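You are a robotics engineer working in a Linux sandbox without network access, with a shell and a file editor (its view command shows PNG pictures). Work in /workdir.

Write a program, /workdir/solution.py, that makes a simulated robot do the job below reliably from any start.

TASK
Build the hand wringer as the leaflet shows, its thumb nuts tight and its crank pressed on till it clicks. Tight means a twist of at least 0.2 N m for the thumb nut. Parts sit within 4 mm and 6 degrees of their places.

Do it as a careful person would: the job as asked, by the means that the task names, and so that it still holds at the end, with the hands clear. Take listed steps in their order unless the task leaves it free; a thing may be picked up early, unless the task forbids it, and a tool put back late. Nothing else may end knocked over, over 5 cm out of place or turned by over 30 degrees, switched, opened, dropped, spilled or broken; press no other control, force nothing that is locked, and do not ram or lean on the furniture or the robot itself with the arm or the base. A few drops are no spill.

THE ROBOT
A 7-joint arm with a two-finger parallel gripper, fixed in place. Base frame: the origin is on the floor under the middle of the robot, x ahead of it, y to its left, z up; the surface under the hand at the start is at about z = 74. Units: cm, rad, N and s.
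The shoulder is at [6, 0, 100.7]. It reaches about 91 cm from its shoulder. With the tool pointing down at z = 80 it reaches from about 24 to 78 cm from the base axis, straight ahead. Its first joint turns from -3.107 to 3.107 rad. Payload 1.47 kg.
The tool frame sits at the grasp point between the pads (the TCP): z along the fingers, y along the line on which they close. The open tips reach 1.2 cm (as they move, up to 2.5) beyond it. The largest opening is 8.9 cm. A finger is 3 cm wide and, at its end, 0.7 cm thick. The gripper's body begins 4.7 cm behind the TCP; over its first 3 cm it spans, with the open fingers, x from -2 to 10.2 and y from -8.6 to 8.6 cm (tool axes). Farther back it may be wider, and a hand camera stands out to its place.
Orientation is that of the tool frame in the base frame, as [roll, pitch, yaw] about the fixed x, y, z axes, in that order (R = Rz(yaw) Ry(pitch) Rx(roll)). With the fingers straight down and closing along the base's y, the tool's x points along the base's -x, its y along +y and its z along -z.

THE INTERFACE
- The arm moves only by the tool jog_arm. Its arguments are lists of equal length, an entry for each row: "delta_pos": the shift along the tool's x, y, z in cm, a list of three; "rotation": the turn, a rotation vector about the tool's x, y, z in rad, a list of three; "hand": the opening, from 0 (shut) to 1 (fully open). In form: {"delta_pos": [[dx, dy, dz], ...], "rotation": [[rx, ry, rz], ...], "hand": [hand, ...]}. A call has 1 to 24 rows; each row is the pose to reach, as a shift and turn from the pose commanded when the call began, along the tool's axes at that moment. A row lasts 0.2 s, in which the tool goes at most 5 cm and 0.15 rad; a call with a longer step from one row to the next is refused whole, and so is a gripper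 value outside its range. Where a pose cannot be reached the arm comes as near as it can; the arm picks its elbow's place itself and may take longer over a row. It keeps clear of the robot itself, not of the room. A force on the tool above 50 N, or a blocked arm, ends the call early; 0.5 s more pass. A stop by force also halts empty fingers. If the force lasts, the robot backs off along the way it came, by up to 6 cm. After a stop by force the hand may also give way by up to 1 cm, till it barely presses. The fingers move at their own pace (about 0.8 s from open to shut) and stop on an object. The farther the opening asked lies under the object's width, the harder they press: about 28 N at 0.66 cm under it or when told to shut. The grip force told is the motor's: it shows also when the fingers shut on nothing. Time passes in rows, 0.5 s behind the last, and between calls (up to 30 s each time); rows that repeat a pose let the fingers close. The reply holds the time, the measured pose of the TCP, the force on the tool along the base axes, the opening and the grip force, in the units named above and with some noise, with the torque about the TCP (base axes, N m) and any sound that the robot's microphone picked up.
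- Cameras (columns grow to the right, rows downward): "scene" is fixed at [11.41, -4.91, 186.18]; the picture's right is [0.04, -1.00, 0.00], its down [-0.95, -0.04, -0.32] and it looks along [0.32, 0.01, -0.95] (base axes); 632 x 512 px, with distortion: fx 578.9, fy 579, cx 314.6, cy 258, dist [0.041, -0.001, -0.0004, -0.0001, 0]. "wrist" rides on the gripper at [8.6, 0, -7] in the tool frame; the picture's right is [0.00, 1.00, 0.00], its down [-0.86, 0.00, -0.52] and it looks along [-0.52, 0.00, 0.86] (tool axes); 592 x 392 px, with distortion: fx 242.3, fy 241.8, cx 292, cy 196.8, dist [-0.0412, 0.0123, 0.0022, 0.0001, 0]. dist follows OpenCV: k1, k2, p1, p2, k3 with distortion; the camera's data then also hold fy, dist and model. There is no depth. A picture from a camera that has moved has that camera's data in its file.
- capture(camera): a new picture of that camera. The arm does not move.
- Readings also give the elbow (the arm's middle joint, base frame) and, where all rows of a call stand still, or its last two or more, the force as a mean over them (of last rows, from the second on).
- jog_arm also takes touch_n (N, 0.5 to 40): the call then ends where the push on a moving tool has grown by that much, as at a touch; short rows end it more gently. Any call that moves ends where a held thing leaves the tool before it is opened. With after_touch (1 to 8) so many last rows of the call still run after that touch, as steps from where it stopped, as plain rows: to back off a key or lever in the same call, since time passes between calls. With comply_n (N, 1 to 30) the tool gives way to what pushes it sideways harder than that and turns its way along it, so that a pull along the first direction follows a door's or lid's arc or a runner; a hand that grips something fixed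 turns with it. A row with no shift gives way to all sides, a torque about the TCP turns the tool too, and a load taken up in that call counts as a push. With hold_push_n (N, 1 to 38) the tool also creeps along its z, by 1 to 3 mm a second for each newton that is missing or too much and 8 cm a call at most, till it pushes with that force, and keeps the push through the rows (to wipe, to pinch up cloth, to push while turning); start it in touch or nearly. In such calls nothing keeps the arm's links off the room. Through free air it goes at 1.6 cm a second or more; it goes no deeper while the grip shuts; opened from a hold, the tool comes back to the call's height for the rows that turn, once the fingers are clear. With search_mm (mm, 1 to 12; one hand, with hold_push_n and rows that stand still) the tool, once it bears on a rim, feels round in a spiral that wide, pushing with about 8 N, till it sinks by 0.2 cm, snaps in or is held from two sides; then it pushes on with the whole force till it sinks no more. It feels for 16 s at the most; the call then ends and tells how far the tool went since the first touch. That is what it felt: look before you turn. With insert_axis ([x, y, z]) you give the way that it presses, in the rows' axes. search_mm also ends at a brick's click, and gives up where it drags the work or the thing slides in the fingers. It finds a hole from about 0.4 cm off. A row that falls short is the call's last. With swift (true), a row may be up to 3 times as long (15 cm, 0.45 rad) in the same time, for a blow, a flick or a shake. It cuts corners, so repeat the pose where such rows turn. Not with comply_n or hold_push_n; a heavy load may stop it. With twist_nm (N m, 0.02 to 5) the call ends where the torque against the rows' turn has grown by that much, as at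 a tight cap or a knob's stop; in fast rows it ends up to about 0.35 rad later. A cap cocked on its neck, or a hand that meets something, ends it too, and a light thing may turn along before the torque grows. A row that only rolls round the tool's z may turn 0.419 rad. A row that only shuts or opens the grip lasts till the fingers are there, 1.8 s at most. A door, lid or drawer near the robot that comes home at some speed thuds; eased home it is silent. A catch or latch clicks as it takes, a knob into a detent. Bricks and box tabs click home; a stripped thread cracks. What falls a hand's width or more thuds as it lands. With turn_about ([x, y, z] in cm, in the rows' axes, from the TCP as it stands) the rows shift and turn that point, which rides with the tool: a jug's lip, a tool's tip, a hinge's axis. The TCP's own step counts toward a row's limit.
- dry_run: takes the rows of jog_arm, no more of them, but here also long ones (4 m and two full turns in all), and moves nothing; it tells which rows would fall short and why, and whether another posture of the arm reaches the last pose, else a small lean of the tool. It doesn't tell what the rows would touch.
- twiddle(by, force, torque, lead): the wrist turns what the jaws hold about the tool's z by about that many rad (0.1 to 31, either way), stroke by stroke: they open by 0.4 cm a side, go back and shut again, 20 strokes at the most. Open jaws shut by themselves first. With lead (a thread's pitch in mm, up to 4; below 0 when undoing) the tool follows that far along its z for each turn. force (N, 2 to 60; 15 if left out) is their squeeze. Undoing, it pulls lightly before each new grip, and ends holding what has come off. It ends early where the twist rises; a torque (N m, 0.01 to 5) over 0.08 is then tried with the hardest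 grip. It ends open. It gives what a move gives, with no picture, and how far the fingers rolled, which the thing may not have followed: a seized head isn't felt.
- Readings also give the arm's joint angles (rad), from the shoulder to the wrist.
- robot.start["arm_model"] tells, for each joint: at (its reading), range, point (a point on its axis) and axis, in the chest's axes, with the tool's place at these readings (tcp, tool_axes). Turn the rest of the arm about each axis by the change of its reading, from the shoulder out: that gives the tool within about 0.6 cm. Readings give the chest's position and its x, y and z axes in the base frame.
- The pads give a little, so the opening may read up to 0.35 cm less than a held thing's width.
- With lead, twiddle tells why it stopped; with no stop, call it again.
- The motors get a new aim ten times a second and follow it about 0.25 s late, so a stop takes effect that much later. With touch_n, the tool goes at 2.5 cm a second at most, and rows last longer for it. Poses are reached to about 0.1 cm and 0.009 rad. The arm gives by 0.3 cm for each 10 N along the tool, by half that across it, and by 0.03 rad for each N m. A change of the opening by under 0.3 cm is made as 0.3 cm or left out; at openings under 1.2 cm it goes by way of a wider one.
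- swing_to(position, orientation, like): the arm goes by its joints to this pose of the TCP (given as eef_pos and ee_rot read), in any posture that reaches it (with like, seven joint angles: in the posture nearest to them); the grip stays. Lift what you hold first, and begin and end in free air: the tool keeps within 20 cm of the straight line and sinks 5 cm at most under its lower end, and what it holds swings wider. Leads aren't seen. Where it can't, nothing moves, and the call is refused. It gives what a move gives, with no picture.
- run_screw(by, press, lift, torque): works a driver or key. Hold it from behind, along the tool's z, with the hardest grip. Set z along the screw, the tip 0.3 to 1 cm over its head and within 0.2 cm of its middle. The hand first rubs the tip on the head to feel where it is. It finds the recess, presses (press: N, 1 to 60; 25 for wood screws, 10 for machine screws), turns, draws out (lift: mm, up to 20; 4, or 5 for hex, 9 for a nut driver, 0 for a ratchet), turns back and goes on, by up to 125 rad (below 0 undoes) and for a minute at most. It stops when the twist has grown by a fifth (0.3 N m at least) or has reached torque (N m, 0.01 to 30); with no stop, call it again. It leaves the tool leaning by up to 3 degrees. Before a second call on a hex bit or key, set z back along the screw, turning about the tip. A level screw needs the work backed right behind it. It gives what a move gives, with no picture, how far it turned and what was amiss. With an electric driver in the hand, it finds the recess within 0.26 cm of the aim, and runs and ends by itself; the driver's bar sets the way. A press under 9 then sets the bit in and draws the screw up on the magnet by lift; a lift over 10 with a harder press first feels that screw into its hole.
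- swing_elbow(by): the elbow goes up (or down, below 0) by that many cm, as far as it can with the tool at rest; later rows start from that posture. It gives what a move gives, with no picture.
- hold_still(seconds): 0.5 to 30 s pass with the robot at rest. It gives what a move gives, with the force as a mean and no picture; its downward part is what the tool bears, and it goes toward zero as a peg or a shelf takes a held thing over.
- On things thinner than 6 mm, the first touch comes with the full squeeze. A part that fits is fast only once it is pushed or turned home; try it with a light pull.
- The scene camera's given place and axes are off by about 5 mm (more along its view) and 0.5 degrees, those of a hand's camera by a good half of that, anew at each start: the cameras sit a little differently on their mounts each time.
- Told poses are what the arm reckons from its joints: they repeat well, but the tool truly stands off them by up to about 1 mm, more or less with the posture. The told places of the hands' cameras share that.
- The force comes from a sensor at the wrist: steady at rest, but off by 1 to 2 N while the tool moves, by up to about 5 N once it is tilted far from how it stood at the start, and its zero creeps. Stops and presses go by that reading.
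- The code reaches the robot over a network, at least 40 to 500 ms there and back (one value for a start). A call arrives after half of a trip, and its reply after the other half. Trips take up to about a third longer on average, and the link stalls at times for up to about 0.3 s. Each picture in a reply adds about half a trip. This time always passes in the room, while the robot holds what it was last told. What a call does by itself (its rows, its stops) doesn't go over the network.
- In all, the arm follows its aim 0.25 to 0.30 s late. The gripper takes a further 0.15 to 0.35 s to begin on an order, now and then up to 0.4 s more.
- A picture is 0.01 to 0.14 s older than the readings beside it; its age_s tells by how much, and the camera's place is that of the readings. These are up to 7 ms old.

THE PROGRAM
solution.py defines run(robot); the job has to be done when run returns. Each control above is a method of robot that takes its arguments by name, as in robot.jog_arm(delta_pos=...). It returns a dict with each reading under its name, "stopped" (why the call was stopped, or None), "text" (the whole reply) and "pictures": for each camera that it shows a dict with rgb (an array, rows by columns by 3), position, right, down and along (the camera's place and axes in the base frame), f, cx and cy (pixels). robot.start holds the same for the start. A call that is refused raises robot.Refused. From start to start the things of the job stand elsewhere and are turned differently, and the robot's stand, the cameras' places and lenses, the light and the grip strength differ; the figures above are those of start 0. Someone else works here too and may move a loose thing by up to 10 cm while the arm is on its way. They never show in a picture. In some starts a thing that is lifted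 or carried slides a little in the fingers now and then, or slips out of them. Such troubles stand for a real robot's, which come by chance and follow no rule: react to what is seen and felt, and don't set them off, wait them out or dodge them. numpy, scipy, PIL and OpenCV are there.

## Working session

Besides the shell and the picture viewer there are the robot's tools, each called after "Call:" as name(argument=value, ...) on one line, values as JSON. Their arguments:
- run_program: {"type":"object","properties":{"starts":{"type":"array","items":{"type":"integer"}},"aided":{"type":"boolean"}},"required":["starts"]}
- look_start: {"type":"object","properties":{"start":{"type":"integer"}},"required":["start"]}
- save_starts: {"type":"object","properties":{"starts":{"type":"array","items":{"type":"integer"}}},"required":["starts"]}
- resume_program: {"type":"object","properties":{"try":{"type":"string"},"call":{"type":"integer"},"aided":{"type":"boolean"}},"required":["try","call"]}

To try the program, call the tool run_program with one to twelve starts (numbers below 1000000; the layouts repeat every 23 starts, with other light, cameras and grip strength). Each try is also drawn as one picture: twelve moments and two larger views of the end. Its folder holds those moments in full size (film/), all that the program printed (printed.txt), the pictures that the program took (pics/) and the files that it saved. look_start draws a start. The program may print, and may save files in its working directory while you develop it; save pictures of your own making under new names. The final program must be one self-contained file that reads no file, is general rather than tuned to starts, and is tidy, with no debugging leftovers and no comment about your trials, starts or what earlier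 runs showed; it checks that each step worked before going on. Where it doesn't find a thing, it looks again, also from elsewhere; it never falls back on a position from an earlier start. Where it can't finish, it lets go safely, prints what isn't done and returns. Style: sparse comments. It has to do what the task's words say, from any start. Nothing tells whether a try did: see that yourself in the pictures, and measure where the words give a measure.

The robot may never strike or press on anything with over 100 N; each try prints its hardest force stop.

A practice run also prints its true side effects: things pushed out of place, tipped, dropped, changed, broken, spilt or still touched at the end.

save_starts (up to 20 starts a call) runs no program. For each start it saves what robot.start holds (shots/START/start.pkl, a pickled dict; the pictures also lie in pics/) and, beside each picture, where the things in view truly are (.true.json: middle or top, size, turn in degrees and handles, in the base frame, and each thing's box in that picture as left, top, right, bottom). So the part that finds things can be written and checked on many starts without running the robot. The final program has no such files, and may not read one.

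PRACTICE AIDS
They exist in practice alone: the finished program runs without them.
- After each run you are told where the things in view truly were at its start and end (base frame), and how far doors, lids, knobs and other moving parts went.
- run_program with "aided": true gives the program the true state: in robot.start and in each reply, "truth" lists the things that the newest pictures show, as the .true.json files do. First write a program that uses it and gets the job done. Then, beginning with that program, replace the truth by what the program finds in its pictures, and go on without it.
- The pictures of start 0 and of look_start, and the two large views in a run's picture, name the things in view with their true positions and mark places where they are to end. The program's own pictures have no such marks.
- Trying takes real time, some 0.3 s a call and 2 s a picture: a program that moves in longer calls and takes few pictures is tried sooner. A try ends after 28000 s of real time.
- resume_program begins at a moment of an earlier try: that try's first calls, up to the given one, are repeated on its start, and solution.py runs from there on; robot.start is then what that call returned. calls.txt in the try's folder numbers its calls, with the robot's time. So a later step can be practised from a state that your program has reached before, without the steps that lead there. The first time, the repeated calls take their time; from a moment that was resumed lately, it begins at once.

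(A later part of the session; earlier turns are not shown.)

Call:
run_program(starts=[346,347,348,349,350,351,353,354,355,357,359,361])

```text
start 346: the program ran to its end; ended at 1767 s after 631 calls; force stops 0; side effects: none; picture: runs/035_start346/film.png
truly, at the start (base frame, cm): wringer bed middle [29.7, 38.8, 82.5], turned 122.0 degrees; drip pan middle [9.6, 70.7, 75.7], turned 42.0 degrees; pedestal block middle [45.1, 18.5, 77.4], turned 43.0 degrees; wooden block middle [49.0, 22.4, 76.9], turned 43.0 degrees; pressure block middle [76.6, 17.6, 76.3], turned -167.0 degrees; pedestal block middle [53.9, 9.8, 77.4], turned 47.0 degrees; wooden block middle [57.8, 13.7, 76.9], turned 47.0 degrees; pressure block middle [61.7, 17.5, 76.7], turned 47.0 degrees; drive roller middle [18.9, 60.7, 76.9], turned -48.0 degrees; idle roller middle [14.1, 65.8, 76.9], turned -48.0 degrees; wringer bridge middle [4.3, 76.6, 76.2], turned 42.0 degrees; pressure spring middle [53.9, 40.0, 75.2], turned 125.0 degrees; pressure spring middle [57.1, 23.5, 76.1], turned -168.0 degrees; pressure spring middle [74.5, 27.9, 76.1], turned 86.0 degrees; pressure spring middle [72.8, 25.1, 76.1], turned -142.0 degrees; thumb nut middle [58.5, 35.9, 75.7], turned -45.0 degrees
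truly, at the end (base frame, cm): wringer bed middle [29.7, 38.9, 82.5], turned 122.0 degrees; drip pan middle [29.7, 38.9, 76.9], turned 122.0 degrees; pedestal block middle [35.9, 29.1, 78.6], turned -58.0 degrees; wooden block middle [23.6, 48.6, 83.1], turned -58.0 degrees; pressure block middle [35.9, 29.2, 87.0], turned -58.0 degrees; pedestal block middle [23.6, 48.6, 78.6], turned 123.0 degrees; wooden block middle [35.9, 29.1, 83.1], turned 122.0 degrees; pressure block middle [23.5, 48.7, 87.0], turned 122.0 degrees; drive roller middle [28.9, 40.1, 81.1], turned 32.0 degrees; idle roller middle [29.7, 38.9, 85.2], turned 32.0 degrees; wringer bridge middle [29.6, 38.9, 90.7], turned -58.0 degrees; pressure spring middle [21.0, 47.0, 88.2], turned -158.0 degrees; pressure spring middle [26.0, 50.2, 88.2], turned -105.0 degrees; pressure spring middle [38.3, 30.8, 88.2], turned 95.0 degrees; pressure spring middle [33.3, 27.6, 88.2], turned -151.0 degrees; thumb nut middle [26.0, 50.2, 91.0], turned -139.0 degrees

start 347: the program ran to its end; ended at 2054 s after 632 calls; force stops 0; side effects: none; picture: runs/035_start347/film.png
truly, at the start (base frame, cm): wringer bed middle [38.9, 41.1, 82.5], turned -37.0 degrees; pedestal block middle [49.2, 15.3, 77.4], turned -161.0 degrees; wooden block middle [77.8, 10.6, 75.1], turned 137.0 degrees; pressure block middle [52.9, 19.2, 76.7], turned 43.0 degrees; pedestal block middle [53.9, 2.7, 77.4], turned 47.0 degrees; wooden block middle [57.8, 6.6, 76.9], turned 47.0 degrees; pressure block middle [61.7, 10.5, 76.7], turned 47.0 degrees; wringer bridge middle [3.2, 69.3, 76.2], turned 47.0 degrees; pressure spring middle [46.5, 24.5, 74.7], turned -116.0 degrees; pressure spring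 middle [65.9, 12.9, 76.1], turned 55.0 degrees; pressure spring middle [59.3, 16.8, 76.1], turned -130.0 degrees; pressure spring middle [62.2, -2.5, 75.2], turned 144.0 degrees; thumb nut middle [58.5, 28.9, 75.7], turned -45.0 degrees; thumb nut middle [62.6, 24.8, 75.7], turned -45.0 degrees; thumb nut middle [64.9, 18.1, 75.7], turned -130.0 degrees; thumb nut middle [70.0, 5.9, 74.8], turned 95.0 degrees
truly, at the end (base frame, cm): wringer bed middle [38.9, 41.0, 82.5], turned -37.0 degrees; drip pan middle [38.9, 41.1, 76.9], turned -37.0 degrees; pedestal block middle [29.7, 47.9, 78.6], turned 143.0 degrees; wooden block middle [29.7, 48.0, 83.1], turned -37.0 degrees; pressure block middle [48.2, 34.2, 87.0], turned 143.0 degrees; pedestal block middle [48.1, 34.2, 78.6], turned 143.0 degrees; wooden block middle [48.2, 34.1, 83.1], turned 143.0 degrees; pressure block middle [29.7, 48.1, 87.0], turned 143.0 degrees; drive roller middle [40.1, 40.1, 81.1], turned -127.0 degrees; idle roller middle [38.8, 41.2, 85.2], turned 53.0 degrees; wringer bridge middle [39.0, 41.1, 90.7], turned -37.0 degrees; pressure spring middle [27.8, 45.5, 88.2], turned 25.0 degrees; pressure spring middle [46.3, 31.8, 88.2], turned 109.0 degrees; pressure spring middle [31.6, 50.4, 88.2], turned -123.0 degrees; pressure spring middle [49.9, 36.5, 88.2], turned -133.0 degrees; thumb nut middle [27.9, 45.6, 91.0], turned -62.0 degrees

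start 348: the program ran to its end; ended at 1955 s after 716 calls; force stops 0; side effects: none; picture: runs/035_start348/film.png
truly, at the start (base frame, cm): wringer bed middle [48.2, 8.3, 82.5], turned -95.0 degrees; drip pan middle [47.0, 42.8, 75.7], turned -1.0 degrees; pedestal block middle [35.0, -18.8, 77.4], turned -2.0 degrees; wooden block middle [40.5, -18.8, 76.9], turned -2.0 degrees; pressure block middle [46.0, -18.8, 76.7], turned -2.0 degrees; pedestal block middle [33.6, -32.8, 77.4], turned 177.0 degrees; wooden block middle [40.5, -31.2, 76.9], turned 2.0 degrees; pressure block middle [46.0, -31.2, 76.7], turned 2.0 degrees; drive roller middle [46.9, 29.2, 76.9], turned -91.0 degrees; idle roller middle [46.9, 36.2, 76.9], turned -91.0 degrees; wringer bridge middle [47.1, 50.8, 76.2], turned -1.0 degrees; pressure spring middle [54.9, -15.4, 76.1], turned -61.0 degrees; pressure spring middle [49.6, -23.8, 76.1], turned 142.0 degrees; pressure spring middle [53.2, -31.6, 76.1], turned 109.0 degrees; pressure spring middle [39.9, -40.9, 75.2], turned 163.0 degrees; thumb nut middle [46.1, -11.0, 75.0], turned -151.0 degrees
truly, at the end (base frame, cm): wringer bed middle [48.2, 8.2, 82.5], turned -95.0 degrees; drip pan middle [48.1, 8.4, 76.9], turned -95.0 degrees; pedestal block middle [47.1, -3.2, 78.6], turned 85.0 degrees; wooden block middle [47.1, -3.3, 83.1], turned 85.0 degrees; pressure block middle [49.2, 19.8, 87.0], turned -95.0 degrees; pedestal block middle [49.2, 19.7, 78.6], turned -94.0 degrees; wooden block middle [49.3, 19.8, 83.1], turned 85.0 degrees; pressure block middle [47.1, -3.3, 87.0], turned 85.0 degrees; drive roller middle [48.3, 9.7, 81.1], turned -5.0 degrees; idle roller middle [48.1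, 8.2, 85.2], turned 175.0 degrees; wringer bridge middle [48.2, 8.3, 90.7], turned 84.0 degrees; pressure spring middle [50.1, -3.5, 88.2], turned -20.0 degrees; pressure spring middle [46.3, 20.0, 88.2], turned 85.0 degrees; pressure spring middle [44.1, -3.0, 88.2], turned -168.0 degrees; pressure spring middle [52.3, 19.4, 88.2], turned -81.0 degrees; thumb nut middle [44.2, -2.9, 91.0], turned -164.0 degrees

start 349: the program ran to its end; ended at 2059 s after 734 calls; force stops 0; side effects: none; picture: runs/035_start349/film.png
truly, at the start (base frame, cm): wringer bed middle [26.9, 44.4, 82.5], turned 48.0 degrees; drip pan middle [4.6, 71.8, 75.7], turned 45.0 degrees; pedestal block middle [38.0, 18.5, 77.4], turned 43.0 degrees; wooden block middle [41.9, 22.4, 76.9], turned 43.0 degrees; pressure block middle [71.1, 19.4, 76.3], turned 28.0 degrees; pedestal block middle [46.8, 9.8, 77.4], turned 47.0 degrees; wooden block middle [50.7, 13.7, 76.9], turned 47.0 degrees; pressure block middle [54.6, 17.5, 76.7], turned 47.0 degrees; drive roller middle [14.3, 62.3, 76.9], turned -45.0 degrees; idle roller middle [9.2, 67.1, 76.9], turned -45.0 degrees; wringer bridge middle [-1.1, 77.4, 76.2], turned 45.0 degrees; pressure spring middle [30.7, 19.5, 75.2], turned -144.0 degrees; pressure spring middle [65.4, 28.2, 76.1], turned -40.0 degrees; pressure spring middle [48.2, 25.2, 76.1], turned -178.0 degrees; pressure spring middle [65.0, 18.5, 76.1], turned -179.0 degrees; thumb nut middle [48.8, 36.8, 75.7], turned 46.0 degrees
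truly, at the end (base frame, cm): wringer bed middle [26.9, 44.3, 82.5], turned 48.0 degrees; drip pan middle [26.8, 44.4, 76.9], turned 48.0 degrees; pedestal block middle [19.1, 35.8, 78.6], turned 48.0 degrees; wooden block middle [19.1, 35.8, 83.1], turned 48.0 degrees; pressure block middle [19.2, 35.7, 87.0], turned -132.0 degrees; pedestal block middle [34.6, 52.8, 78.6], turned -132.0 degrees; wooden block middle [34.6, 52.9, 83.1], turned -132.0 degrees; pressure block middle [34.6, 52.9, 87.0], turned -132.0 degrees; drive roller middle [25.7, 43.0, 81.1], turned 138.0 degrees; idle roller middle [26.9, 44.3, 85.2], turned -42.0 degrees; wringer bridge middle [26.8, 44.4, 90.7], turned 48.0 degrees; pressure spring middle [21.4, 33.8, 88.2], turned -50.0 degrees; pressure spring middle [32.4, 54.9, 88.2], turned -159.0 degrees; pressure spring middle [36.8, 50.8, 88.2], turned -148.0 degrees; pressure spring middle [16.9, 37.9, 88.2], turned -139.0 degrees; thumb nut middle [17.0, 37.8, 91.0], turned 17.0 degrees

start 350: the program ran to its end; ended at 2081 s after 712 calls; force stops 0; side effects: none; picture: runs/035_start350/film.png
truly, at the start (base frame, cm): wringer bed middle [36.5, 33.2, 82.5], turned -51.0 degrees; drip pan middle [15.6, 64.1, 75.7], turned 44.0 degrees; pedestal block middle [52.4, 8.3, 77.4], turned 153.0 degrees; wooden block middle [68.5, -2.9, 76.5], turned 103.0 degrees; pressure block middle [61.4, 19.0, 76.7], turned -145.0 degrees; pedestal block middle [61.0, 2.7, 77.4], turned 47.0 degrees; wooden block middle [64.8, 6.6, 76.9], turned 47.0 degrees; pressure block middle [68.7, 10.5, 76.7], turned 47.0 degrees; drive roller middle [25.1, 54.4, 76.9], turned -46.0 degrees; idle roller middle [20.2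, 59.4, 76.9], turned -46.0 degrees; wringer bridge middle [10.1, 69.9, 76.2], turned 44.0 degrees; pressure spring middle [56.3, 0.7, 75.2], turned 172.0 degrees; pressure spring middle [80.4, 20.2, 76.1], turned 145.0 degrees; pressure spring middle [70.8, 17.9, 76.1], turned 93.0 degrees; pressure spring middle [74.2, 12.8, 76.1], turned -45.0 degrees; thumb nut middle [63.3, 27.8, 75.7], turned 66.0 degrees
truly, at the end (base frame, cm): wringer bed middle [36.5, 33.2, 82.5], turned -51.0 degrees; drip pan middle [36.7, 33.2, 76.9], turned 130.0 degrees; pedestal block middle [29.3, 42.0, 78.6], turned 129.0 degrees; wooden block middle [29.3, 42.1, 83.1], turned 129.0 degrees; pressure block middle [43.9, 24.3, 87.0], turned -51.0 degrees; pedestal block middle [43.9, 24.3, 78.6], turned 129.0 degrees; wooden block middle [43.9, 24.3, 83.1], turned 129.0 degrees; pressure block middle [29.3, 42.1, 87.0], turned 129.0 degrees; drive roller middle [35.6, 34.4, 81.1], turned 39.0 degrees; idle roller middle [36.5, 33.2, 85.2], turned -141.0 degrees; wringer bridge middle [36.5, 33.2, 90.7], turned 129.0 degrees; pressure spring middle [27.0, 40.2, 88.2], turned 168.0 degrees; pressure spring middle [46.2, 26.2, 88.2], turned 155.0 degrees; pressure spring middle [31.6, 44.0, 88.2], turned 90.0 degrees; pressure spring middle [41.5, 22.3, 88.2], turned -21.0 degrees; thumb nut middle [31.6, 43.9, 91.0], turned 69.0 degrees

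start 351: the program ran to its end; ended at 1952 s after 664 calls; force stops 0; side effects: none; picture: runs/035_start351/film.png
truly, at the start (base frame, cm): wringer bed middle [43.3, 36.6, 82.5], turned -143.0 degrees; drip pan middle [18.7, 64.7, 75.7], turned 45.0 degrees; pedestal block middle [74.8, 4.5, 76.5], turned 141.0 degrees; wooden block middle [52.6, 8.2, 76.9], turned -32.0 degrees; pressure block middle [60.0, 19.2, 76.7], turned 43.0 degrees; pedestal block middle [61.0, 2.7, 77.4], turned 47.0 degrees; wooden block middle [63.9, 8.9, 76.9], turned 44.0 degrees; pressure block middle [68.7, 10.5, 76.7], turned 47.0 degrees; drive roller middle [28.5, 55.2, 76.9], turned -45.0 degrees; idle roller middle [23.4, 60.0, 76.9], turned -45.0 degrees; wringer bridge middle [13.1, 70.4, 76.2], turned 45.0 degrees; pressure spring middle [54.1, 26.5, 75.2], turned 170.0 degrees; pressure spring middle [67.0, 18.8, 76.1], turned -79.0 degrees; pressure spring middle [70.1, 16.9, 76.1], turned -45.0 degrees; pressure spring middle [77.1, 12.5, 76.1], turned -79.0 degrees; thumb nut middle [62.6, 29.0, 75.7], turned -169.0 degrees
truly, at the end (base frame, cm): wringer bed middle [43.3, 36.6, 82.5], turned -144.0 degrees; drip pan middle [43.3, 36.6, 76.9], turned 37.0 degrees; pedestal block middle [52.5, 43.6, 78.6], turned -143.0 degrees; wooden block middle [52.5, 43.6, 83.1], turned 37.0 degrees; pressure block middle [52.6, 43.5, 87.0], turned -144.0 degrees; pedestal block middle [34.0, 29.8, 78.6], turned -144.0 degrees; wooden block middle [34.0, 29.9, 83.1], turned -143.0 degrees; pressure block middle [34.0, 29.7, 87.0], turned -144.0 degrees; drive roller middle [42.1, 35.8, 81.1], turned 127.0 degrees; idle roller middle [43.3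, 36.7, 85.2], turned -53.0 degrees; wringer bridge middle [43.3, 36.7, 90.7], turned 37.0 degrees; pressure spring middle [50.8, 45.9, 88.2], turned 147.0 degrees; pressure spring middle [32.2, 32.2, 88.2], turned 82.0 degrees; pressure spring middle [54.3, 41.1, 88.2], turned -54.0 degrees; pressure spring middle [35.8, 27.4, 88.2], turned 31.0 degrees; thumb nut middle [32.2, 32.2, 91.0], turned 63.0 degrees

start 353: the program ran to its end; ended at 1909 s after 689 calls; force stops 0; side effects: none; picture: runs/035_start353/film.png
truly, at the start (base frame, cm): wringer bed middle [48.1, 8.7, 82.5], turned -158.0 degrees; drip pan middle [47.5, 42.5, 75.7], turned 0.0 degrees; pedestal block middle [33.1, -20.0, 77.4], turned 85.0 degrees; wooden block middle [40.5, -18.8, 76.9], turned -2.0 degrees; pressure block middle [52.6, -42.0, 75.8], turned 63.0 degrees; pedestal block middle [35.0, -31.2, 77.4], turned 2.0 degrees; wooden block middle [40.5, -31.2, 76.9], turned 2.0 degrees; pressure block middle [46.0, -31.2, 76.7], turned 2.0 degrees; drive roller middle [47.7, 28.9, 76.9], turned -90.0 degrees; idle roller middle [47.5, 35.9, 76.9], turned -90.0 degrees; wringer bridge middle [47.4, 50.5, 76.2], turned 0.0 degrees; pressure spring middle [51.8, -10.3, 74.7], turned 90.0 degrees; pressure spring middle [50.3, -32.5, 76.1], turned 64.0 degrees; pressure spring middle [44.7, -23.2, 76.1], turned -35.0 degrees; pressure spring middle [41.7, -37.8, 76.1], turned -129.0 degrees; thumb nut middle [35.8, -9.9, 75.3], turned 177.0 degrees
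truly, at the end (base frame, cm): wringer bed middle [48.1, 8.7, 82.5], turned -158.0 degrees; drip pan middle [48.1, 8.7, 76.9], turned 22.0 degrees; pedestal block middle [58.7, 13.0, 78.6], turned -157.0 degrees; wooden block middle [37.4, 4.4, 83.1], turned 22.0 degrees; pressure block middle [58.8, 13.0, 87.0], turned 22.0 degrees; pedestal block middle [37.5, 4.4, 78.6], turned -158.0 degrees; wooden block middle [58.8, 13.0, 83.1], turned -158.0 degrees; pressure block middle [37.4, 4.3, 87.0], turned 22.0 degrees; drive roller middle [46.6, 8.1, 81.1], turned 112.0 degrees; idle roller middle [48.1, 8.7, 85.2], turned -68.0 degrees; wringer bridge middle [48.1, 8.7, 90.7], turned 22.0 degrees; pressure spring middle [57.5, 15.9, 88.2], turned 139.0 degrees; pressure spring middle [36.3, 7.2, 88.2], turned 26.0 degrees; pressure spring middle [59.9, 10.2, 88.2], turned 141.0 degrees; pressure spring middle [38.6, 1.6, 88.2], turned -56.0 degrees; thumb nut middle [36.3, 7.2, 91.0], turned -49.0 degrees

start 354: the program ran to its end; ended at 1856 s after 620 calls; force stops 0; side effects: none; picture: runs/035_start354/film.png
truly, at the start (base frame, cm): wringer bed middle [49.0, 12.0, 82.5], turned 158.0 degrees; drip pan middle [49.0, 47.5, 75.7], turned 0.0 degrees; pedestal block middle [35.0, -13.8, 77.4], turned -2.0 degrees; wooden block middle [38.6, -36.9, 76.5], turned 1.0 degrees; pressure block middle [46.0, -13.8, 76.7], turned -2.0 degrees; pedestal block middle [35.0, -26.2, 77.4], turned 2.0 degrees; wooden block middle [40.5, -26.2, 76.9], turned 2.0 degrees; pressure block middle [46.0, -26.2, 76.7], turned 2.0 degrees; drive roller middle [49.2, 33.9, 76.9], turned -90.0 degrees; idle roller middle [49.0, 40.9, 76.9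], turned -90.0 degrees; wringer bridge middle [49.0, 55.5, 76.2], turned 0.0 degrees; pressure spring middle [30.0, -25.5, 75.2], turned 157.0 degrees; pressure spring middle [51.9, -19.3, 76.1], turned -125.0 degrees; pressure spring middle [49.7, -26.0, 76.1], turned 2.0 degrees; pressure spring middle [53.3, -32.9, 76.1], turned -103.0 degrees; thumb nut middle [52.4, -7.6, 75.7], turned -140.0 degrees
truly, at the end (base frame, cm): wringer bed middle [49.0, 12.0, 82.5], turned 158.0 degrees; drip pan middle [49.1, 12.1, 76.9], turned -22.0 degrees; pedestal block middle [59.8, 7.7, 78.6], turned 158.0 degrees; wooden block middle [38.3, 16.4, 83.1], turned 158.0 degrees; pressure block middle [59.8, 7.7, 87.0], turned -22.0 degrees; pedestal block middle [38.4, 16.4, 78.6], turned 158.0 degrees; wooden block middle [59.8, 7.7, 83.1], turned 158.0 degrees; pressure block middle [38.3, 16.4, 87.0], turned 158.0 degrees; drive roller middle [47.7, 12.6, 81.1], turned 68.0 degrees; idle roller middle [49.1, 12.1, 85.2], turned -112.0 degrees; wringer bridge middle [49.1, 12.0, 90.7], turned -22.0 degrees; pressure spring middle [39.5, 19.1, 88.2], turned 30.0 degrees; pressure spring middle [58.6, 4.9, 88.2], turned 37.0 degrees; pressure spring middle [37.3, 13.6, 88.2], turned 103.0 degrees; pressure spring middle [60.9, 10.5, 88.2], turned 53.0 degrees; thumb nut middle [58.6, 4.9, 91.0], turned 176.0 degrees

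start 355: the program ran to its end; ended at 1746 s after 623 calls; force stops 0; side effects: none; picture: runs/035_start355/film.png
truly, at the start (base frame, cm): wringer bed middle [29.0, 31.9, 82.5], turned -34.0 degrees; drip pan middle [8.4, 63.2, 75.7], turned 45.0 degrees; pedestal block middle [45.1, 11.5, 77.4], turned 43.0 degrees; wooden block middle [49.0, 15.4, 76.9], turned 43.0 degrees; pressure block middle [52.9, 19.2, 76.7], turned 43.0 degrees; pedestal block middle [53.9, 2.7, 77.4], turned 47.0 degrees; wooden block middle [57.8, 6.6, 76.9], turned 47.0 degrees; pressure block middle [61.7, 10.5, 76.7], turned 47.0 degrees; drive roller middle [18.1, 53.7, 76.9], turned -45.0 degrees; idle roller middle [13.1, 58.5, 76.9], turned -45.0 degrees; wringer bridge middle [2.8, 68.9, 76.2], turned 45.0 degrees; pressure spring middle [50.2, -0.6, 75.2], turned 170.0 degrees; pressure spring middle [73.5, 19.7, 76.1], turned -37.0 degrees; pressure spring middle [70.1, 17.1, 76.1], turned 168.0 degrees; pressure spring middle [63.4, -0.7, 75.2], turned -57.0 degrees; thumb nut middle [54.4, 27.9, 75.7], turned -44.0 degrees
truly, at the end (base frame, cm): wringer bed middle [29.0, 31.9, 82.5], turned -34.0 degrees; drip pan middle [29.1, 31.9, 76.9], turned 146.0 degrees; pedestal block middle [19.6, 38.4, 78.6], turned 145.0 degrees; wooden block middle [19.5, 38.4, 83.1], turned 146.0 degrees; pressure block middle [19.5, 38.4, 87.0], turned 146.0 degrees; pedestal block middle [38.4, 25.4, 78.6], turned 146.0 degrees; wooden block middle [38.5, 25.4, 83.1], turned 146.0 degrees; pressure block middle [38.6, 25.3, 87.0], turned 146.0 degrees; drive roller middle [27.7, 32.8, 81.1], turned 56.0 degrees; idle roller middle [29.1, 31.9,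 85.2], turned 56.0 degrees; wringer bridge middle [29.0, 31.8, 90.7], turned 146.0 degrees; pressure spring middle [36.9, 23.0, 88.2], turned -179.0 degrees; pressure spring middle [40.3, 27.9, 88.2], turned 5.0 degrees; pressure spring middle [17.9, 35.9, 88.2], turned -137.0 degrees; pressure spring middle [21.2, 40.8, 88.2], turned 27.0 degrees; thumb nut middle [36.8, 22.9, 91.0], turned -95.0 degrees

start 357: the program ran to its end; ended at 1983 s after 712 calls; force stops 0; side effects: none; picture: runs/035_start357/film.png
truly, at the start (base frame, cm): wringer bed middle [39.4, 46.8, 82.5], turned -132.0 degrees; drip pan middle [13.4, 74.7, 75.7], turned 47.0 degrees; pedestal block middle [48.6, 22.1, 77.4], turned 43.0 degrees; wooden block middle [65.1, 7.7, 76.6], turned -5.0 degrees; pressure block middle [56.4, 29.9, 76.7], turned 43.0 degrees; pedestal block middle [57.4, 13.3, 77.4], turned 47.0 degrees; wooden block middle [61.3, 17.2, 76.9], turned 47.0 degrees; pressure block middle [65.2, 19.2, 76.7], turned 47.0 degrees; drive roller middle [23.5, 65.6, 76.9], turned -43.0 degrees; idle roller middle [18.2, 70.2, 76.9], turned -43.0 degrees; wringer bridge middle [7.5, 80.2, 76.2], turned 47.0 degrees; pressure spring middle [51.9, 12.5, 74.7], turned 140.0 degrees; pressure spring middle [57.9, 22.9, 76.1], turned 138.0 degrees; pressure spring middle [66.1, 29.9, 76.1], turned -56.0 degrees; pressure spring middle [81.1, 23.1, 75.2], turned -7.0 degrees; thumb nut middle [42.1, 27.8, 74.8], turned 173.0 degrees
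truly, at the end (base frame, cm): wringer bed middle [39.4, 46.8, 82.5], turned -132.0 degrees; drip pan middle [39.4, 46.9, 76.9], turned 48.0 degrees; pedestal block middle [47.1, 55.4, 78.6], turned 48.0 degrees; wooden block middle [47.0, 55.5, 83.1], turned -132.0 degrees; pressure block middle [47.1, 55.4, 87.0], turned -131.0 degrees; pedestal block middle [31.7, 38.2, 78.6], turned -132.0 degrees; wooden block middle [31.7, 38.2, 83.1], turned -132.0 degrees; pressure block middle [31.7, 38.2, 87.0], turned -132.0 degrees; drive roller middle [38.4, 45.7, 81.1], turned 138.0 degrees; idle roller middle [39.4, 46.8, 85.2], turned -42.0 degrees; wringer bridge middle [39.4, 46.9, 90.7], turned 48.0 degrees; pressure spring middle [34.0, 36.3, 88.2], turned -54.0 degrees; pressure spring middle [49.3, 53.5, 88.2], turned 112.0 degrees; thumb nut middle [44.8, 57.4, 91.0], turned -42.0 degrees; thumb nut middle [49.3, 53.4, 91.0], turned -115.0 degrees; thumb nut middle [34.0, 36.2, 91.0], turned -90.0 degrees

start 359: the program ran to its end; ended at 1975 s after 704 calls; force stops 0; side effects: none; picture: runs/035_start359/film.png
truly, at the start (base frame, cm): wringer bed middle [40.8, 45.1, 82.5], turned -130.0 degrees; drip pan middle [15.9, 70.8, 75.7], turned 45.0 degrees; pedestal block middle [52.2, 18.5, 77.4], turned 43.0 degrees; wooden block middle [56.1, 22.4, 76.9], turned 43.0 degrees; pressure block middle [60.0, 26.3, 76.7], turned 43.0 degrees; pedestal block middle [61.0, 9.8, 77.4], turned 47.0 degrees; wooden block middle [63.3, 15.8, 76.9], turned -112.0 degrees; pressure block middle [68.7, 17.5, 76.7], turned 47.0 degrees; drive roller middle [25.7, 61.4, 76.9], turned -45.0 degrees; idle roller middle [20.6, 66.2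, 76.9], turned -45.0 degrees; wringer bridge middle [10.2, 76.4, 76.2], turned 45.0 degrees; pressure spring middle [56.4, 33.5, 75.2], turned -166.0 degrees; pressure spring middle [72.7, 23.6, 76.1], turned 134.0 degrees; pressure spring middle [70.6, 21.2, 76.1], turned -33.0 degrees; pressure spring middle [77.9, 13.8, 75.2], turned 163.0 degrees; thumb nut middle [60.3, 39.8, 74.8], turned -100.0 degrees
truly, at the end (base frame, cm): wringer bed middle [40.8, 45.1, 82.5], turned -130.0 degrees; drip pan middle [40.7, 45.2, 76.9], turned 50.0 degrees; pedestal block middle [33.3, 36.3, 78.6], turned -130.0 degrees; wooden block middle [33.3, 36.3, 83.1], turned -130.0 degrees; pressure block middle [48.2, 54.0, 87.0], turned -130.0 degrees; pedestal block middle [48.2, 53.8, 78.6], turned -130.0 degrees; wooden block middle [48.2, 54.0, 83.1], turned 50.0 degrees; pressure block middle [33.2, 36.3, 87.0], turned -130.0 degrees; drive roller middle [39.8, 43.9, 81.1], turned 140.0 degrees; idle roller middle [40.8, 45.2, 85.2], turned -40.0 degrees; wringer bridge middle [40.7, 45.1, 90.7], turned 50.0 degrees; pressure spring middle [35.7, 34.4, 88.2], turned -7.0 degrees; pressure spring middle [50.5, 52.0, 88.2], turned 35.0 degrees; thumb nut middle [35.6, 34.4, 91.0], turned 144.0 degrees; thumb nut middle [45.9, 55.8, 91.0], turned -18.0 degrees; thumb nut middle [31.0, 38.3, 91.0], turned -50.0 degrees

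start 361: the program ran to its end; ended at 1788 s after 622 calls; force stops 0; side effects: none; picture: runs/035_start361/film.png
truly, at the start (base frame, cm): wringer bed middle [34.9, 44.3, 82.5], turned 79.0 degrees; drip pan middle [11.0, 70.1, 75.7], turned 46.0 degrees; pedestal block middle [45.1, 18.5, 77.4], turned 43.0 degrees; wooden block middle [49.0, 22.4, 76.9], turned 43.0 degrees; pressure block middle [74.8, 18.0, 76.4], turned -118.0 degrees; pedestal block middle [53.9, 9.8, 77.4], turned 47.0 degrees; wooden block middle [57.8, 13.7, 76.9], turned 47.0 degrees; pressure block middle [61.7, 17.5, 76.7], turned 47.0 degrees; drive roller middle [20.9, 60.6, 76.9], turned -44.0 degrees; idle roller middle [15.8, 65.4, 76.9], turned -44.0 degrees; wringer bridge middle [5.3, 75.7, 76.2], turned 46.0 degrees; pressure spring middle [46.5, 10.3, 75.2], turned -7.0 degrees; pressure spring middle [57.7, 22.5, 76.1], turned 36.0 degrees; pressure spring middle [66.1, 27.1, 76.1], turned 164.0 degrees; pressure spring middle [71.9, 13.2, 75.2], turned 78.0 degrees; thumb nut middle [38.7, 23.9, 74.8], turned 13.0 degrees
truly, at the end (base frame, cm): wringer bed middle [34.9, 44.3, 82.5], turned 79.0 degrees; drip pan middle [34.9, 44.4, 76.9], turned 79.0 degrees; pedestal block middle [37.2, 55.6, 78.6], turned 78.0 degrees; wooden block middle [37.2, 55.6, 83.1], turned -101.0 degrees; pressure block middle [37.1, 55.6, 87.0], turned 79.0 degrees; pedestal block middle [32.6, 32.9, 78.6], turned 78.0 degrees; wooden block middle [32.6, 33.0, 83.1], turned 78.0 degrees; pressure block middle [32.6, 33.0, 87.0], turned 78.0 degrees; drive roller middle [35.2, 46.0, 81.1], turned -12.0 degrees; idle roller middle [34.9, 44.4, 85.2],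 turned -11.0 degrees; wringer bridge middle [34.8, 44.3, 90.7], turned 79.0 degrees; pressure spring middle [34.2, 56.1, 88.2], turned -62.0 degrees; pressure spring middle [40.1, 55.0, 88.2], turned 45.0 degrees; pressure spring middle [35.6, 32.5, 88.2], turned 64.0 degrees; pressure spring middle [29.7, 33.7, 88.2], turned 104.0 degrees; thumb nut middle [35.5, 32.4, 91.0], turned -21.0 degrees
```

```bash
cd /workdir; cat tmp/sm.sh; bash tmp/sm.sh 346 347 348 349 350 351 353 354 355 357 359 361 2>&1 | cut -c1-170 | head -130; for s in runs/035_*; do echo $s $(wc -c < $s/printed.txt); done
```

```text
# compact summary of the newest runs of the given starts
for n in "$@"; do f=$(ls /workdir/runs/*_start$n/log.txt | tail -1); echo "== $n (layout $((n%23)))  $(tail -1 $f)  $(grep -c '^step done' $f) steps"
awk '/^STEP/{s=$2" "$3" @"$NF; p=0} /!!|lower False|start_thread False|press_on False|check_seat False|check_load False|confirm False|> search|> look_around|> set_down|> wiggle|> settle_b|tighten .False|look None|Traceback|Error|thud/{ if(!p){print " "s; p=1}; sub(/ cpu[0-9]+$/,""); gsub(/  +/," "); print "   " substr($0,1,140)}' $f; done
== 346 (layout 1)  END real 3389 cpu 139  19 steps
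 pressure block @210
    !! pick Trouble the pressure block was not gripped
 pressure block @249
    look None
== 347 (layout 2)  END real 3851 cpu 123  19 steps
 pressure block @209
    > wiggle
 bridge [ @391
    > wiggle
== 348 (layout 3)  END real 3600 cpu 173  19 steps
 drip pan @18
    !! pick Lost the drip pan slipped out of the fingers
    > look_around drip pan
 thumb nut @412
    > set_down
 thumb nut @504
    !! pick Lost the thumb nut slipped out of the fingers
    > look_around thumb nut
    .539 jog_a 7 [ -0.04 0.01 -15. ] t1245 [55.27, -36.99, 92.79] F [0.7, -0.7, -0.5] [0.1, 0.11, 0.0] w 0.0 thud row 5: the held thing left th
    !! mount Lost the thumb nut slipped out of the fingers
    > look_around thumb nut
 thumb nut @578
    > set_down
== 349 (layout 4)  END real 4489 cpu 130  19 steps
 drive roller @97
    > wiggle
 spring [-11.5 @298
    > wiggle
    > wiggle
    > wiggle
    > wiggle
    lower False left [-0.01 0.02 2.79]
    > wiggle
    > wiggle
    > wiggle
    > wiggle
    lower False left [0.03 0.01 2.68]
    > wiggle
    > wiggle
    > wiggle
    > wiggle
    lower False left [0.1 0.08 2.51]
    > wiggle
    > wiggle
    > wiggle
    > wiggle
    lower False left [-0.01 -0.29 1.72]
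    > wiggle
    > wiggle
 spring [11.5 @405
    .419 jog_a 7 [ -0.01 -0.08 -15. ] t887 [65.37, 18.69, 98.07] F [-0.3, 0.0, -1.4] [0.02, -0.04, 0.02] w 0.0 thud row 7: the held thing left 
    !! mount Lost the spring slipped out of the fingers
    > look_around spring
 thumb nut @515
    !! pick Lost the thumb nut slipped out of the fingers
    > look_around thumb nut
== 350 (layout 5)  END real 3854 cpu 161  19 steps
 crank [15.1 @545
    !! pick Lost the crank slipped out of the fingers
    > look_around crank
    > set_down
    !! pick Lost the crank slipped out of the fingers
    > look_around crank
    !! mount Trouble the crank has slid in the fingers
    > set_down
== 351 (layout 6)  END real 3718 cpu 147  19 steps
 bridge [ @352
    .367 swing t737 [36.2, 51.68, 100.45] F [3.5, -0.9, 1.6] [0.07, 0.33, 0.01] w 0.0 thud the held thing left the tool; the commanded pose is 
    !! mount Lost the bridge slipped out of the fingers
    > look_around bridge
    > wiggle
 crank [15.1 @590
    > set_down
== 353 (layout 8)  END real 3664 cpu 137  19 steps
 thumb nut @509
    > set_down
    > set_down
== 354 (layout 9)  END real 3628 cpu 117  19 steps
== 355 (layout 10)  END real 3274 cpu 111  19 steps
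== 357 (layout 12)  END real 3701 cpu 188  19 steps
 bridge [ @378
    > wiggle
 thumb nut @543
    > set_down
 crank [15.1 @638
    > set_down
== 359 (layout 14)  END real 3805 cpu 182  19 steps
 thumb nut @475
    confirm False seen True s0.00 d[ 0.01 -0.01 0. ] a[ 0. 0. -0.] 
    !! pick Trouble the thumb nut has been moved
    > set_down
    > set_down
 crank [15.1 @634
    > set_down
== 361 (layout 16)  END real 3562 cpu 126  19 steps
 bridge [ @359
    > wiggle
    > wiggle
runs/035_start346 0
runs/035_start347 0
runs/035_start348 0
runs/035_start349 0
runs/035_start350 0
runs/035_start351 0
runs/035_start353 0
runs/035_start354 0
runs/035_start355 0
runs/035_start357 0
runs/035_start359 0
runs/035_start361 0
```

```bash
cd /workdir && cat tmp/lg.sh; bash tmp/lg.sh 349 298 375 190 | head -120
```

```text
# lg.sh start from_call to_call
f=$(ls /workdir/runs/*_start$1/log.txt | tail -1)
awk -v a=$2 -v b=$3 '{ if (match($0,/^ *\.[0-9]+ /)) { s=$1; sub(/\./,"",s); c=s+0 } if (c>=a && c<=b) print }' $f | sed "s/ cpu[0-9]*\$//; s/seen True //; s/ tilt 0.0\$//; s/  */ /g; s/jog_a/j/; s/{'touch_n': \([0-9]*\)}/T\1/; s/, / /g; s/'//g" | cut -c1-${4:-190}
 .299 j 3 [0. 0. 0.] t574 [21.71 33.49 95.92] F [-0.1 0.19 -0.64] [-0.01 -0.01 0.02] w 8.88 
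 look at spring [48.22 25.15 76. ] yaw 0.0 tilt 0.0 s0.60 
 .300 swing t575 [48.05 24.41 90.99] F [0.4 -0.2 -1.1] [0.03 0.04 0.01] w 8.88 
 .301 j 2 [-0.28 0. 2.99] t576 [47.94 24.44 87.98] F [-0.2 0.2 -0.8] [0.0 -0.03 0.01] w 8.88 
 snap #79
 .303 swing t579 [47.49 25.29 87.92] F [0.0 0.2 -0.5] [-0.02 -0.01 0.01] w 8.88 
 snap #80
 look spring [48.23 25.09 76.01] yaw -0.0 tilt 0.0 s0.53 
 plan 0.8+0.8 w1.5/2.9/2.9 l-0/0 p[-0.1 -0.5 0.7] drop 0.0
 > pick
 .305 j 3 [0. 0. 0.] t587 [47.49 25.26 87.92] F [-0.09 0.23 -0.54] [-0.02 -0.03 0.01] w 2.92 
 .306 swing t590 [48.08 24.53 83.07] F [-0.2 0.5 -0.7] [-0.06 -0.03 0.01] w 2.92 
 snap #81
 confirm True s0.59 d[-0.01 0. -0.01] a[0.24 0.05 0. ] 
 .308 j 5 [-0.01 -0. 4.41] T5 t592 [48.16 24.62 78.63] F [-0.1 0.4 -0.4] [-0.03 -0.01 0.01] w 2.92 
 .309 j 4 [-0. 0. 0.6] T5 t594 [48.11 24.63 78.12] F [0.0 0.3 -0.6] [-0.03 -0.01 0.01] w 2.92 
 .310 j 3 [0. 0. 0.] t596 [48.11 24.62 78.12] F [-0.02 0.18 -0.63] [0.01 -0.01 0.02] w 1.56 
 snap #82
 memorise d[-0. -0. -0.02] a[0.02 0.32 0. ] 
 .312 j 4 [ 0.02 -0.01 -5. ] t597 [48.06 24.59 83.06] F [-0.4 0.4 -0.8] [-0.05 -0.05 0.01] w 1.56 
 > mount
 .313 j 7 [ 0.06 -0.03 -15. ] t600 [48.06 24.55 98.07] F [-0.6 0.5 -1.0] [-0.06 -0.09 0.01] w 1.56 
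 .314 swing t602 [37.23 50.24 98.07] F [0.0 0.4 -0.9] [-0.06 0.0 0.0] w 1.56 
 .315 j 1 [ 0.13 -0.01 1.4 ] t603 [37.04 50.54 96.67] F [-0.3 0.4 -0.7] [-0.05 -0.04 0.02] w 1.56 
 .316 j 1 [ 0.13 -0.01 1.4 ] T12 t605 [36.95 50.62 95.28] F [-0.3 0.7 -0.9] [-0.09 -0.04 0.02] w 1.56 
 snap #83
 check_load True s0.81 d[-0.03 0. 0.04] a[0.01 0.03 0. ] 
 track_bed True s0.78 d[0.01 0.03 0.01] a[ 0. -0. 0.02]
 > to [37.06 50.5 90.27]
 .318 j 3 [0.06 0.03 0.55] T9 t606 [36.99 50.72 94.7] F [0.2 0.5 -0.6] [-0.06 0.03 0.01] w 1.56 
 .319 j 11 [ 0. -0. 1.1] T9 t609 [36.96 50.73 94.24] F [-0.4 -0.1 0.0] [-0.01 -0.03 0.02] w 1.56 row 11: TOUCH; the commanded pose now lies on the rows line as far along as the tool got
 > wiggle
 .320 j 24 [ 0.31 -0.04 0.08] t614 [36.88 50.97 94.23] F [0.9 0.0 1.8] [-0.06 0.0 0.02] w 1.56 
 .321 j 22 [-0.08 0.09 0.12] t620 [36.83 51.1 94.25] F [-0.9 1.4 3.3] [-0.01 -0.01 0.01] w 1.56 
 .322 j 8 [-0.38 -0.1 0.63] T6 t622 [36.84 51.06 94.25] F [-0.4 -0.1 1.0] [-0.06 -0.04 0.01] w 1.56 row 7: TOUCH; the commanded pose now lies on the rows line as far along as the tool got
 > wiggle
 .323 j 24 [ 0.03 -0.09 0.06] t627 [36.88 51.06 94.24] F [0.3 0.0 1.6] [-0.05 -0.1 0.01] w 1.56 
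 .324 j 22 [-0.08 0.09 0.12] t632 [36.94 51.1 94.22] F [-0.7 1.7 3.1] [-0.04 0.0 0.01] w 1.56 
 .325 j 6 [-0.35 -0.1 0.43] T6 t634 [36.98 50.98 94.24] F [-1.9 2.7 7.2] [-0.03 0.01 0.01] w 1.56 
 .326 j 4 [-0.24 -0.15 2.97] T6 t635 [37.04 50.9 94.14] F [-0.1 0.5 -0.8] [-0.05 -0.02 0.01] w 1.44 row 2: TOUCH; the commanded pose now lies on the rows line as far along as the tool got
 > wiggle
 .327 j 24 [-0.03 -0.06 0.07] t640 [37.0 50.71 94.15] F [0.1 0.3 -0.3] [-0.03 0.0 0.01] w 1.44 
 .328 j 22 [-0.07 0.09 0.12] t645 [37.19 50.63 94.03] F [0.0 0.2 -0.9] [-0.02 -0.01 0.01] w 1.44 
 .329 j 5 [-0.2 -0.17 0.32] T6 t647 [37.04 50.52 93.75] F [-0.9 3.0 -0.2] [0.04 0.05 0.01] w 1.44 
 .330 j 4 [ 0. -0. 2.35] T6 t648 [37.04 50.52 93.06] F [-0.6 0.8 -0.1] [0.08 0.04 0.03] w 1.44 row 2: TOUCH; the commanded pose now lies on the rows line as far along as the tool got
 > wiggle
 .331 j 24 [-0.04 -0.13 0.08] t654 [37.03 50.53 93.08] F [-0.4 5.2 0.0] [0.11 -0.01 0.01] w 1.44 
 .332 j 22 [-0.07 0.09 0.12] t659 [37.03 50.53 93.07] F [-1.0 4.5 1.1] [0.1 0.02 0.01] w 1.44 
 .333 j 3 [ 0.03 -0. 1.59] T6 t660 [37.05 50.52 93.06] F [-1.4 3.1 -0.6] [0.08 -0.01 0.03] w 1.44 row 2: TOUCH; the commanded pose now lies on the rows line as far along as the tool got
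 lower False left [-0.01 0.02 2.79]
 .334 j 3 [-0.02 -0.01 -2.26] t661 [37.15 50.27 95.3] F [-0.2 0.7 -1.0] [-0.1 -0.04 0.01] w 1.44 
 .335 j 1 [ 0.24 0.05 -0.03] T12 t662 [37.06 50.59 95.4] F [-0.3 0.3 -0.8] [-0.03 -0.05 0.0] w 1.44 
 snap #84
 check_load True s0.48 d[-0.02 -0. 0.04] a[0. 0.19 0. ] 
 track_bed True s0.74 d[ 0.02 -0.01 -0.01] a[ 0. -0. -0.01]
 > to [37.07 50.51 90.31]
 .337 j 3 [0.01 0.01 0.56] T9 t663 [37.04 50.56 94.75] F [0.0 0.3 -0.7] [-0.04 -0.01 0.01] w 1.44 
 .338 j 11 [ 0.01 -0. 1.1 ] T9 t666 [37.05 50.54 93.67] F [0.2 0.3 -0.8] [-0.03 0.03 0.0] w 1.44 
 .339 j 4 [ 0.01 -0. 2.35] T9 t667 [37.07 50.49 93.03] F [-0.2 0.1 -0.5] [0.06 0.01 -0.01] w 1.44 row 3: TOUCH; the commanded pose now lies on the rows line as far along as the tool got
 > wiggle
 .340 j 24 [ 0.04 -0.08 0.08] t673 [37.08 50.5 93.03] F [-0.8 -2.6 2.1] [0.04 0.04 0.02] w 1.44 
 .341 j 22 [-0.07 0.09 0.12] t678 [37.07 50.49 93.03] F [-0.7 -2.6 4.0] [0.0 0.04 -0.01] w 1.44 
 .342 j 3 [ 0.02 -0.02 1.52] T6 t679 [37.08 50.49 93.03] F [0.8 0.4 0.3] [0.07 0.06 -0.02] w 1.44 row 2: TOUCH; the commanded pose now lies on the rows line as far along as the tool got
 > wiggle
 .343 j 24 [ 0.07 -0.08 0.08] t684 [37.08 50.51 93.03] F [1.0 0.2 1.7] [0.05 -0.02 -0.01] w 1.44 
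 .344 j 22 [-0.08 0.09 0.12] t689 [37.07 50.51 93.03] F [-0.4 -3.1 4.3] [-0.03 0.01 -0.01] w 1.44 
 .345 j 3 [ 0.04 -0.03 1.52] T6 t690 [37.08 50.51 93.02] F [1.2 0.3 0.5] [0.04 -0.01 -0.02] w 1.44 row 2: TOUCH; the commanded pose now lies on the rows line as far along as the tool got
 > wiggle
 .346 j 24 [ 0.1 -0.08 0.08] t696 [37.07 50.53 93.03] F [1.0 0.3 1.9] [0.04 0.0 -0.01] w 1.44 
 .347 j 22 [-0.07 0.09 0.12] t701 [37.07 50.52 93.02] F [-0.7 -3.1 4.4] [-0.02 0.03 0.02] w 1.44 
 .348 j 3 [ 0.07 -0.04 1.51] T6 t702 [37.07 50.52 93.02] F [0.9 0.3 0.2] [0.03 0.03 0.01] w 1.44 row 2: TOUCH; the commanded pose now lies on the rows line as far along as the tool got
 > wiggle
 .349 j 24 [ 0.1 -0.1 0.08] t707 [37.08 50.54 93.03] F [1.3 0.6 1.7] [0.07 0.02 0.0] w 1.44 
 .350 j 22 [-0.07 0.09 0.12] t712 [37.07 50.54 93.02] F [-1.0 -2.9 4.3] [-0.07 0.05 0.02] w 1.44 
 .351 j 3 [ 0.1 -0.05 1.51] T6 t713 [37.1 50.52 92.99] F [0.8 0.6 -0.1] [0.08 0.04 0.01] w 1.44 row 2: TOUCH; the commanded pose now lies on the rows line as far along as the tool got
 lower False left [0.03 0.01 2.68]
 .352 j 3 [-0.02 -0.02 -2.37] t715 [37.08 50.54 95.35] F [-0.3 0.3 -0.5] [-0.03 -0.04 0.01] w 1.44 
 .353 j 1 [ 0.02 -0.03 0. ] T12 t716 [37.07 50.56 95.41] F [-0.2 0.0 -0.7] [0.01 -0.03 0.01] w 1.44 
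 snap #85
 check_load True s0.61 d[ 0.03 -0.01 -0.06] a[-0.01 -1.73 -0. ] 
 track_bed True s0.75 d[ 0.01 -0.01 -0. ] a[ 0. -0. 0.01]
 > to [37.05 50.33 90.23]
 .355 j 4 [-0.13 -0.11 0.68] T9 t717 [37.07 50.43 94.71] F [-0.1 0.3 -0.9] [-0.02 -0.02 0.01] w 1.44 
 .356 j 11 [-0.03 -0. 1.1 ] T9 t720 [37.03 50.41 93.55] F [0.2 0.2 -1.1] [0.03 0.02 0.0] w 1.44 
 .357 j 4 [-0.06 -0. 2.35] T9 t721 [37.14 50.45 92.89] F [-0.2 -0.2 -0.4] [0.06 0.03 0.03] w 1.44 row 3: TOUCH; the commanded pose now lies on the rows line as far along as the tool got
 > wiggle
 .358 j 24 [0.1 0.07 0.08] t727 [37.15 50.47 92.89] F [-0.9 -1.8 2.1] [0.0 0.04 0.03] w 1.44 
 .359 j 22 [-0.08 0.09 0.12] t732 [37.15 50.48 92.89] F [-0.1 -2.7 3.9] [-0.04 0.07 0.04] w 1.44 
 .360 j 3 [-0.02 -0.01 1.46] T6 t733 [37.16 50.45 92.85] F [-0.6 -2.5 1.4] [0.06 0.1 0.03] w 1.44 row 2: TOUCH; the commanded pose now lies on the rows line as far along as the tool got
 > wiggle
 .361 j 24 [ 0.06 -0.07 0.08] t738 [37.16 50.46 92.86] F [-1.0 -2.2 1.7] [-0.08 0.01 0.04] w 1.44 
 .362 j 22 [-0.08 0.09 0.12] t743 [37.16 50.47 92.85] F [0.0 -2.5 3.7] [-0.04 0.05 0.0] w 1.44 
 .363 j 3 [ 0. -0.02 1.42] T6 t744 [37.16 50.46 92.84] F [0.9 0.0 0.3] [0.03 0.02 0.01] w 1.44 row 2: TOUCH; the commanded pose now lies on the rows line as far along as the tool got
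 > wiggle
 .364 j 24 [ 0.09 -0.09 0.08] t750 [37.16 50.43 92.83] F [-1.0 -2.5 2.1] [-0.07 0.0 0.01] w 1.44 
 .365 j 22 [-0.08 0.09 0.12] t755 [37.16 50.43 92.8] F [-0.7 -3.5 3.8] [0.02 0.0 -0.01] w 1.44 
 .366 j 3 [ 0.03 -0.03 1.41] T6 t756 [37.16 50.43 92.79] F [-0.2 -2.7 1.3] [0.03 0.04 -0.01] w 1.44 row 2: TOUCH; the commanded pose now lies on the rows line as far along as the tool got
 > wiggle
 .367 j 24 [ 0.05 -0.11 0.08] t761 [37.15 50.42 92.78] F [-0.5 -2.7 1.9] [0.01 0.04 0.01] w 1.44 
 .368 j 22 [-0.08 0.09 0.12] t766 [37.16 50.41 92.74] F [-0.8 -2.9 3.8] [0.0 0.05 0.02] w 1.44 
 .369 j 3 [ 0.05 -0.04 1.36] T6 t767 [37.15 50.41 92.74] F [-0.6 -2.2 1.6] [-0.04 0.09 0.01] w 1.44 row 2: TOUCH; the commanded pose now lies on the rows line as far along as the tool got
 lower False left [0.1 0.08 2.51]
 .370 j 3 [ 0.06 -0.02 -2.54] t769 [37.18 50.49 95.25] F [0.4 0.4 -0.9] [-0.05 0.07 0.01] w 1.44 
 .371 j 1 [ 0.04 -0.05 0. ] T12 t769 [37.13 50.5 95.23] F [0.2 0.6 -1.2] [-0.07 0.03 0.01] w 1.44 
 snap #86
 check_load True s0.60 d[-0.1 0.01 -0.04] a[ 0.02 -4.15 0. ] 
 track_bed True s0.78 d[-0. 0.02 -0.02] a[ 0. -0. -0.01]
 .373 j 1 [-0.04 0. 0.09] T12 t770 [37.08 50.51 95.2] F [-0.1 0.5 -0.5] [-0.06 0.0 -0.01] w 1.44 
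 snap #87
 check_load True s0.56 d[-0. 0. -0.] a[ 0.01 -0.34 0. ] 
 track_bed True s0.81 d[ 0.01 -0.01 0. ] a[ 0. -0. 0.]
 > to [37.24 50.47 90.14]
 .375 j 4 [-0.05 0.12 0.6 ] T9 t772 [37.21 50.49 94.58] F [0.1 0.2 -0.7] [-0.01 0.02 0.02] w 1.44 
```

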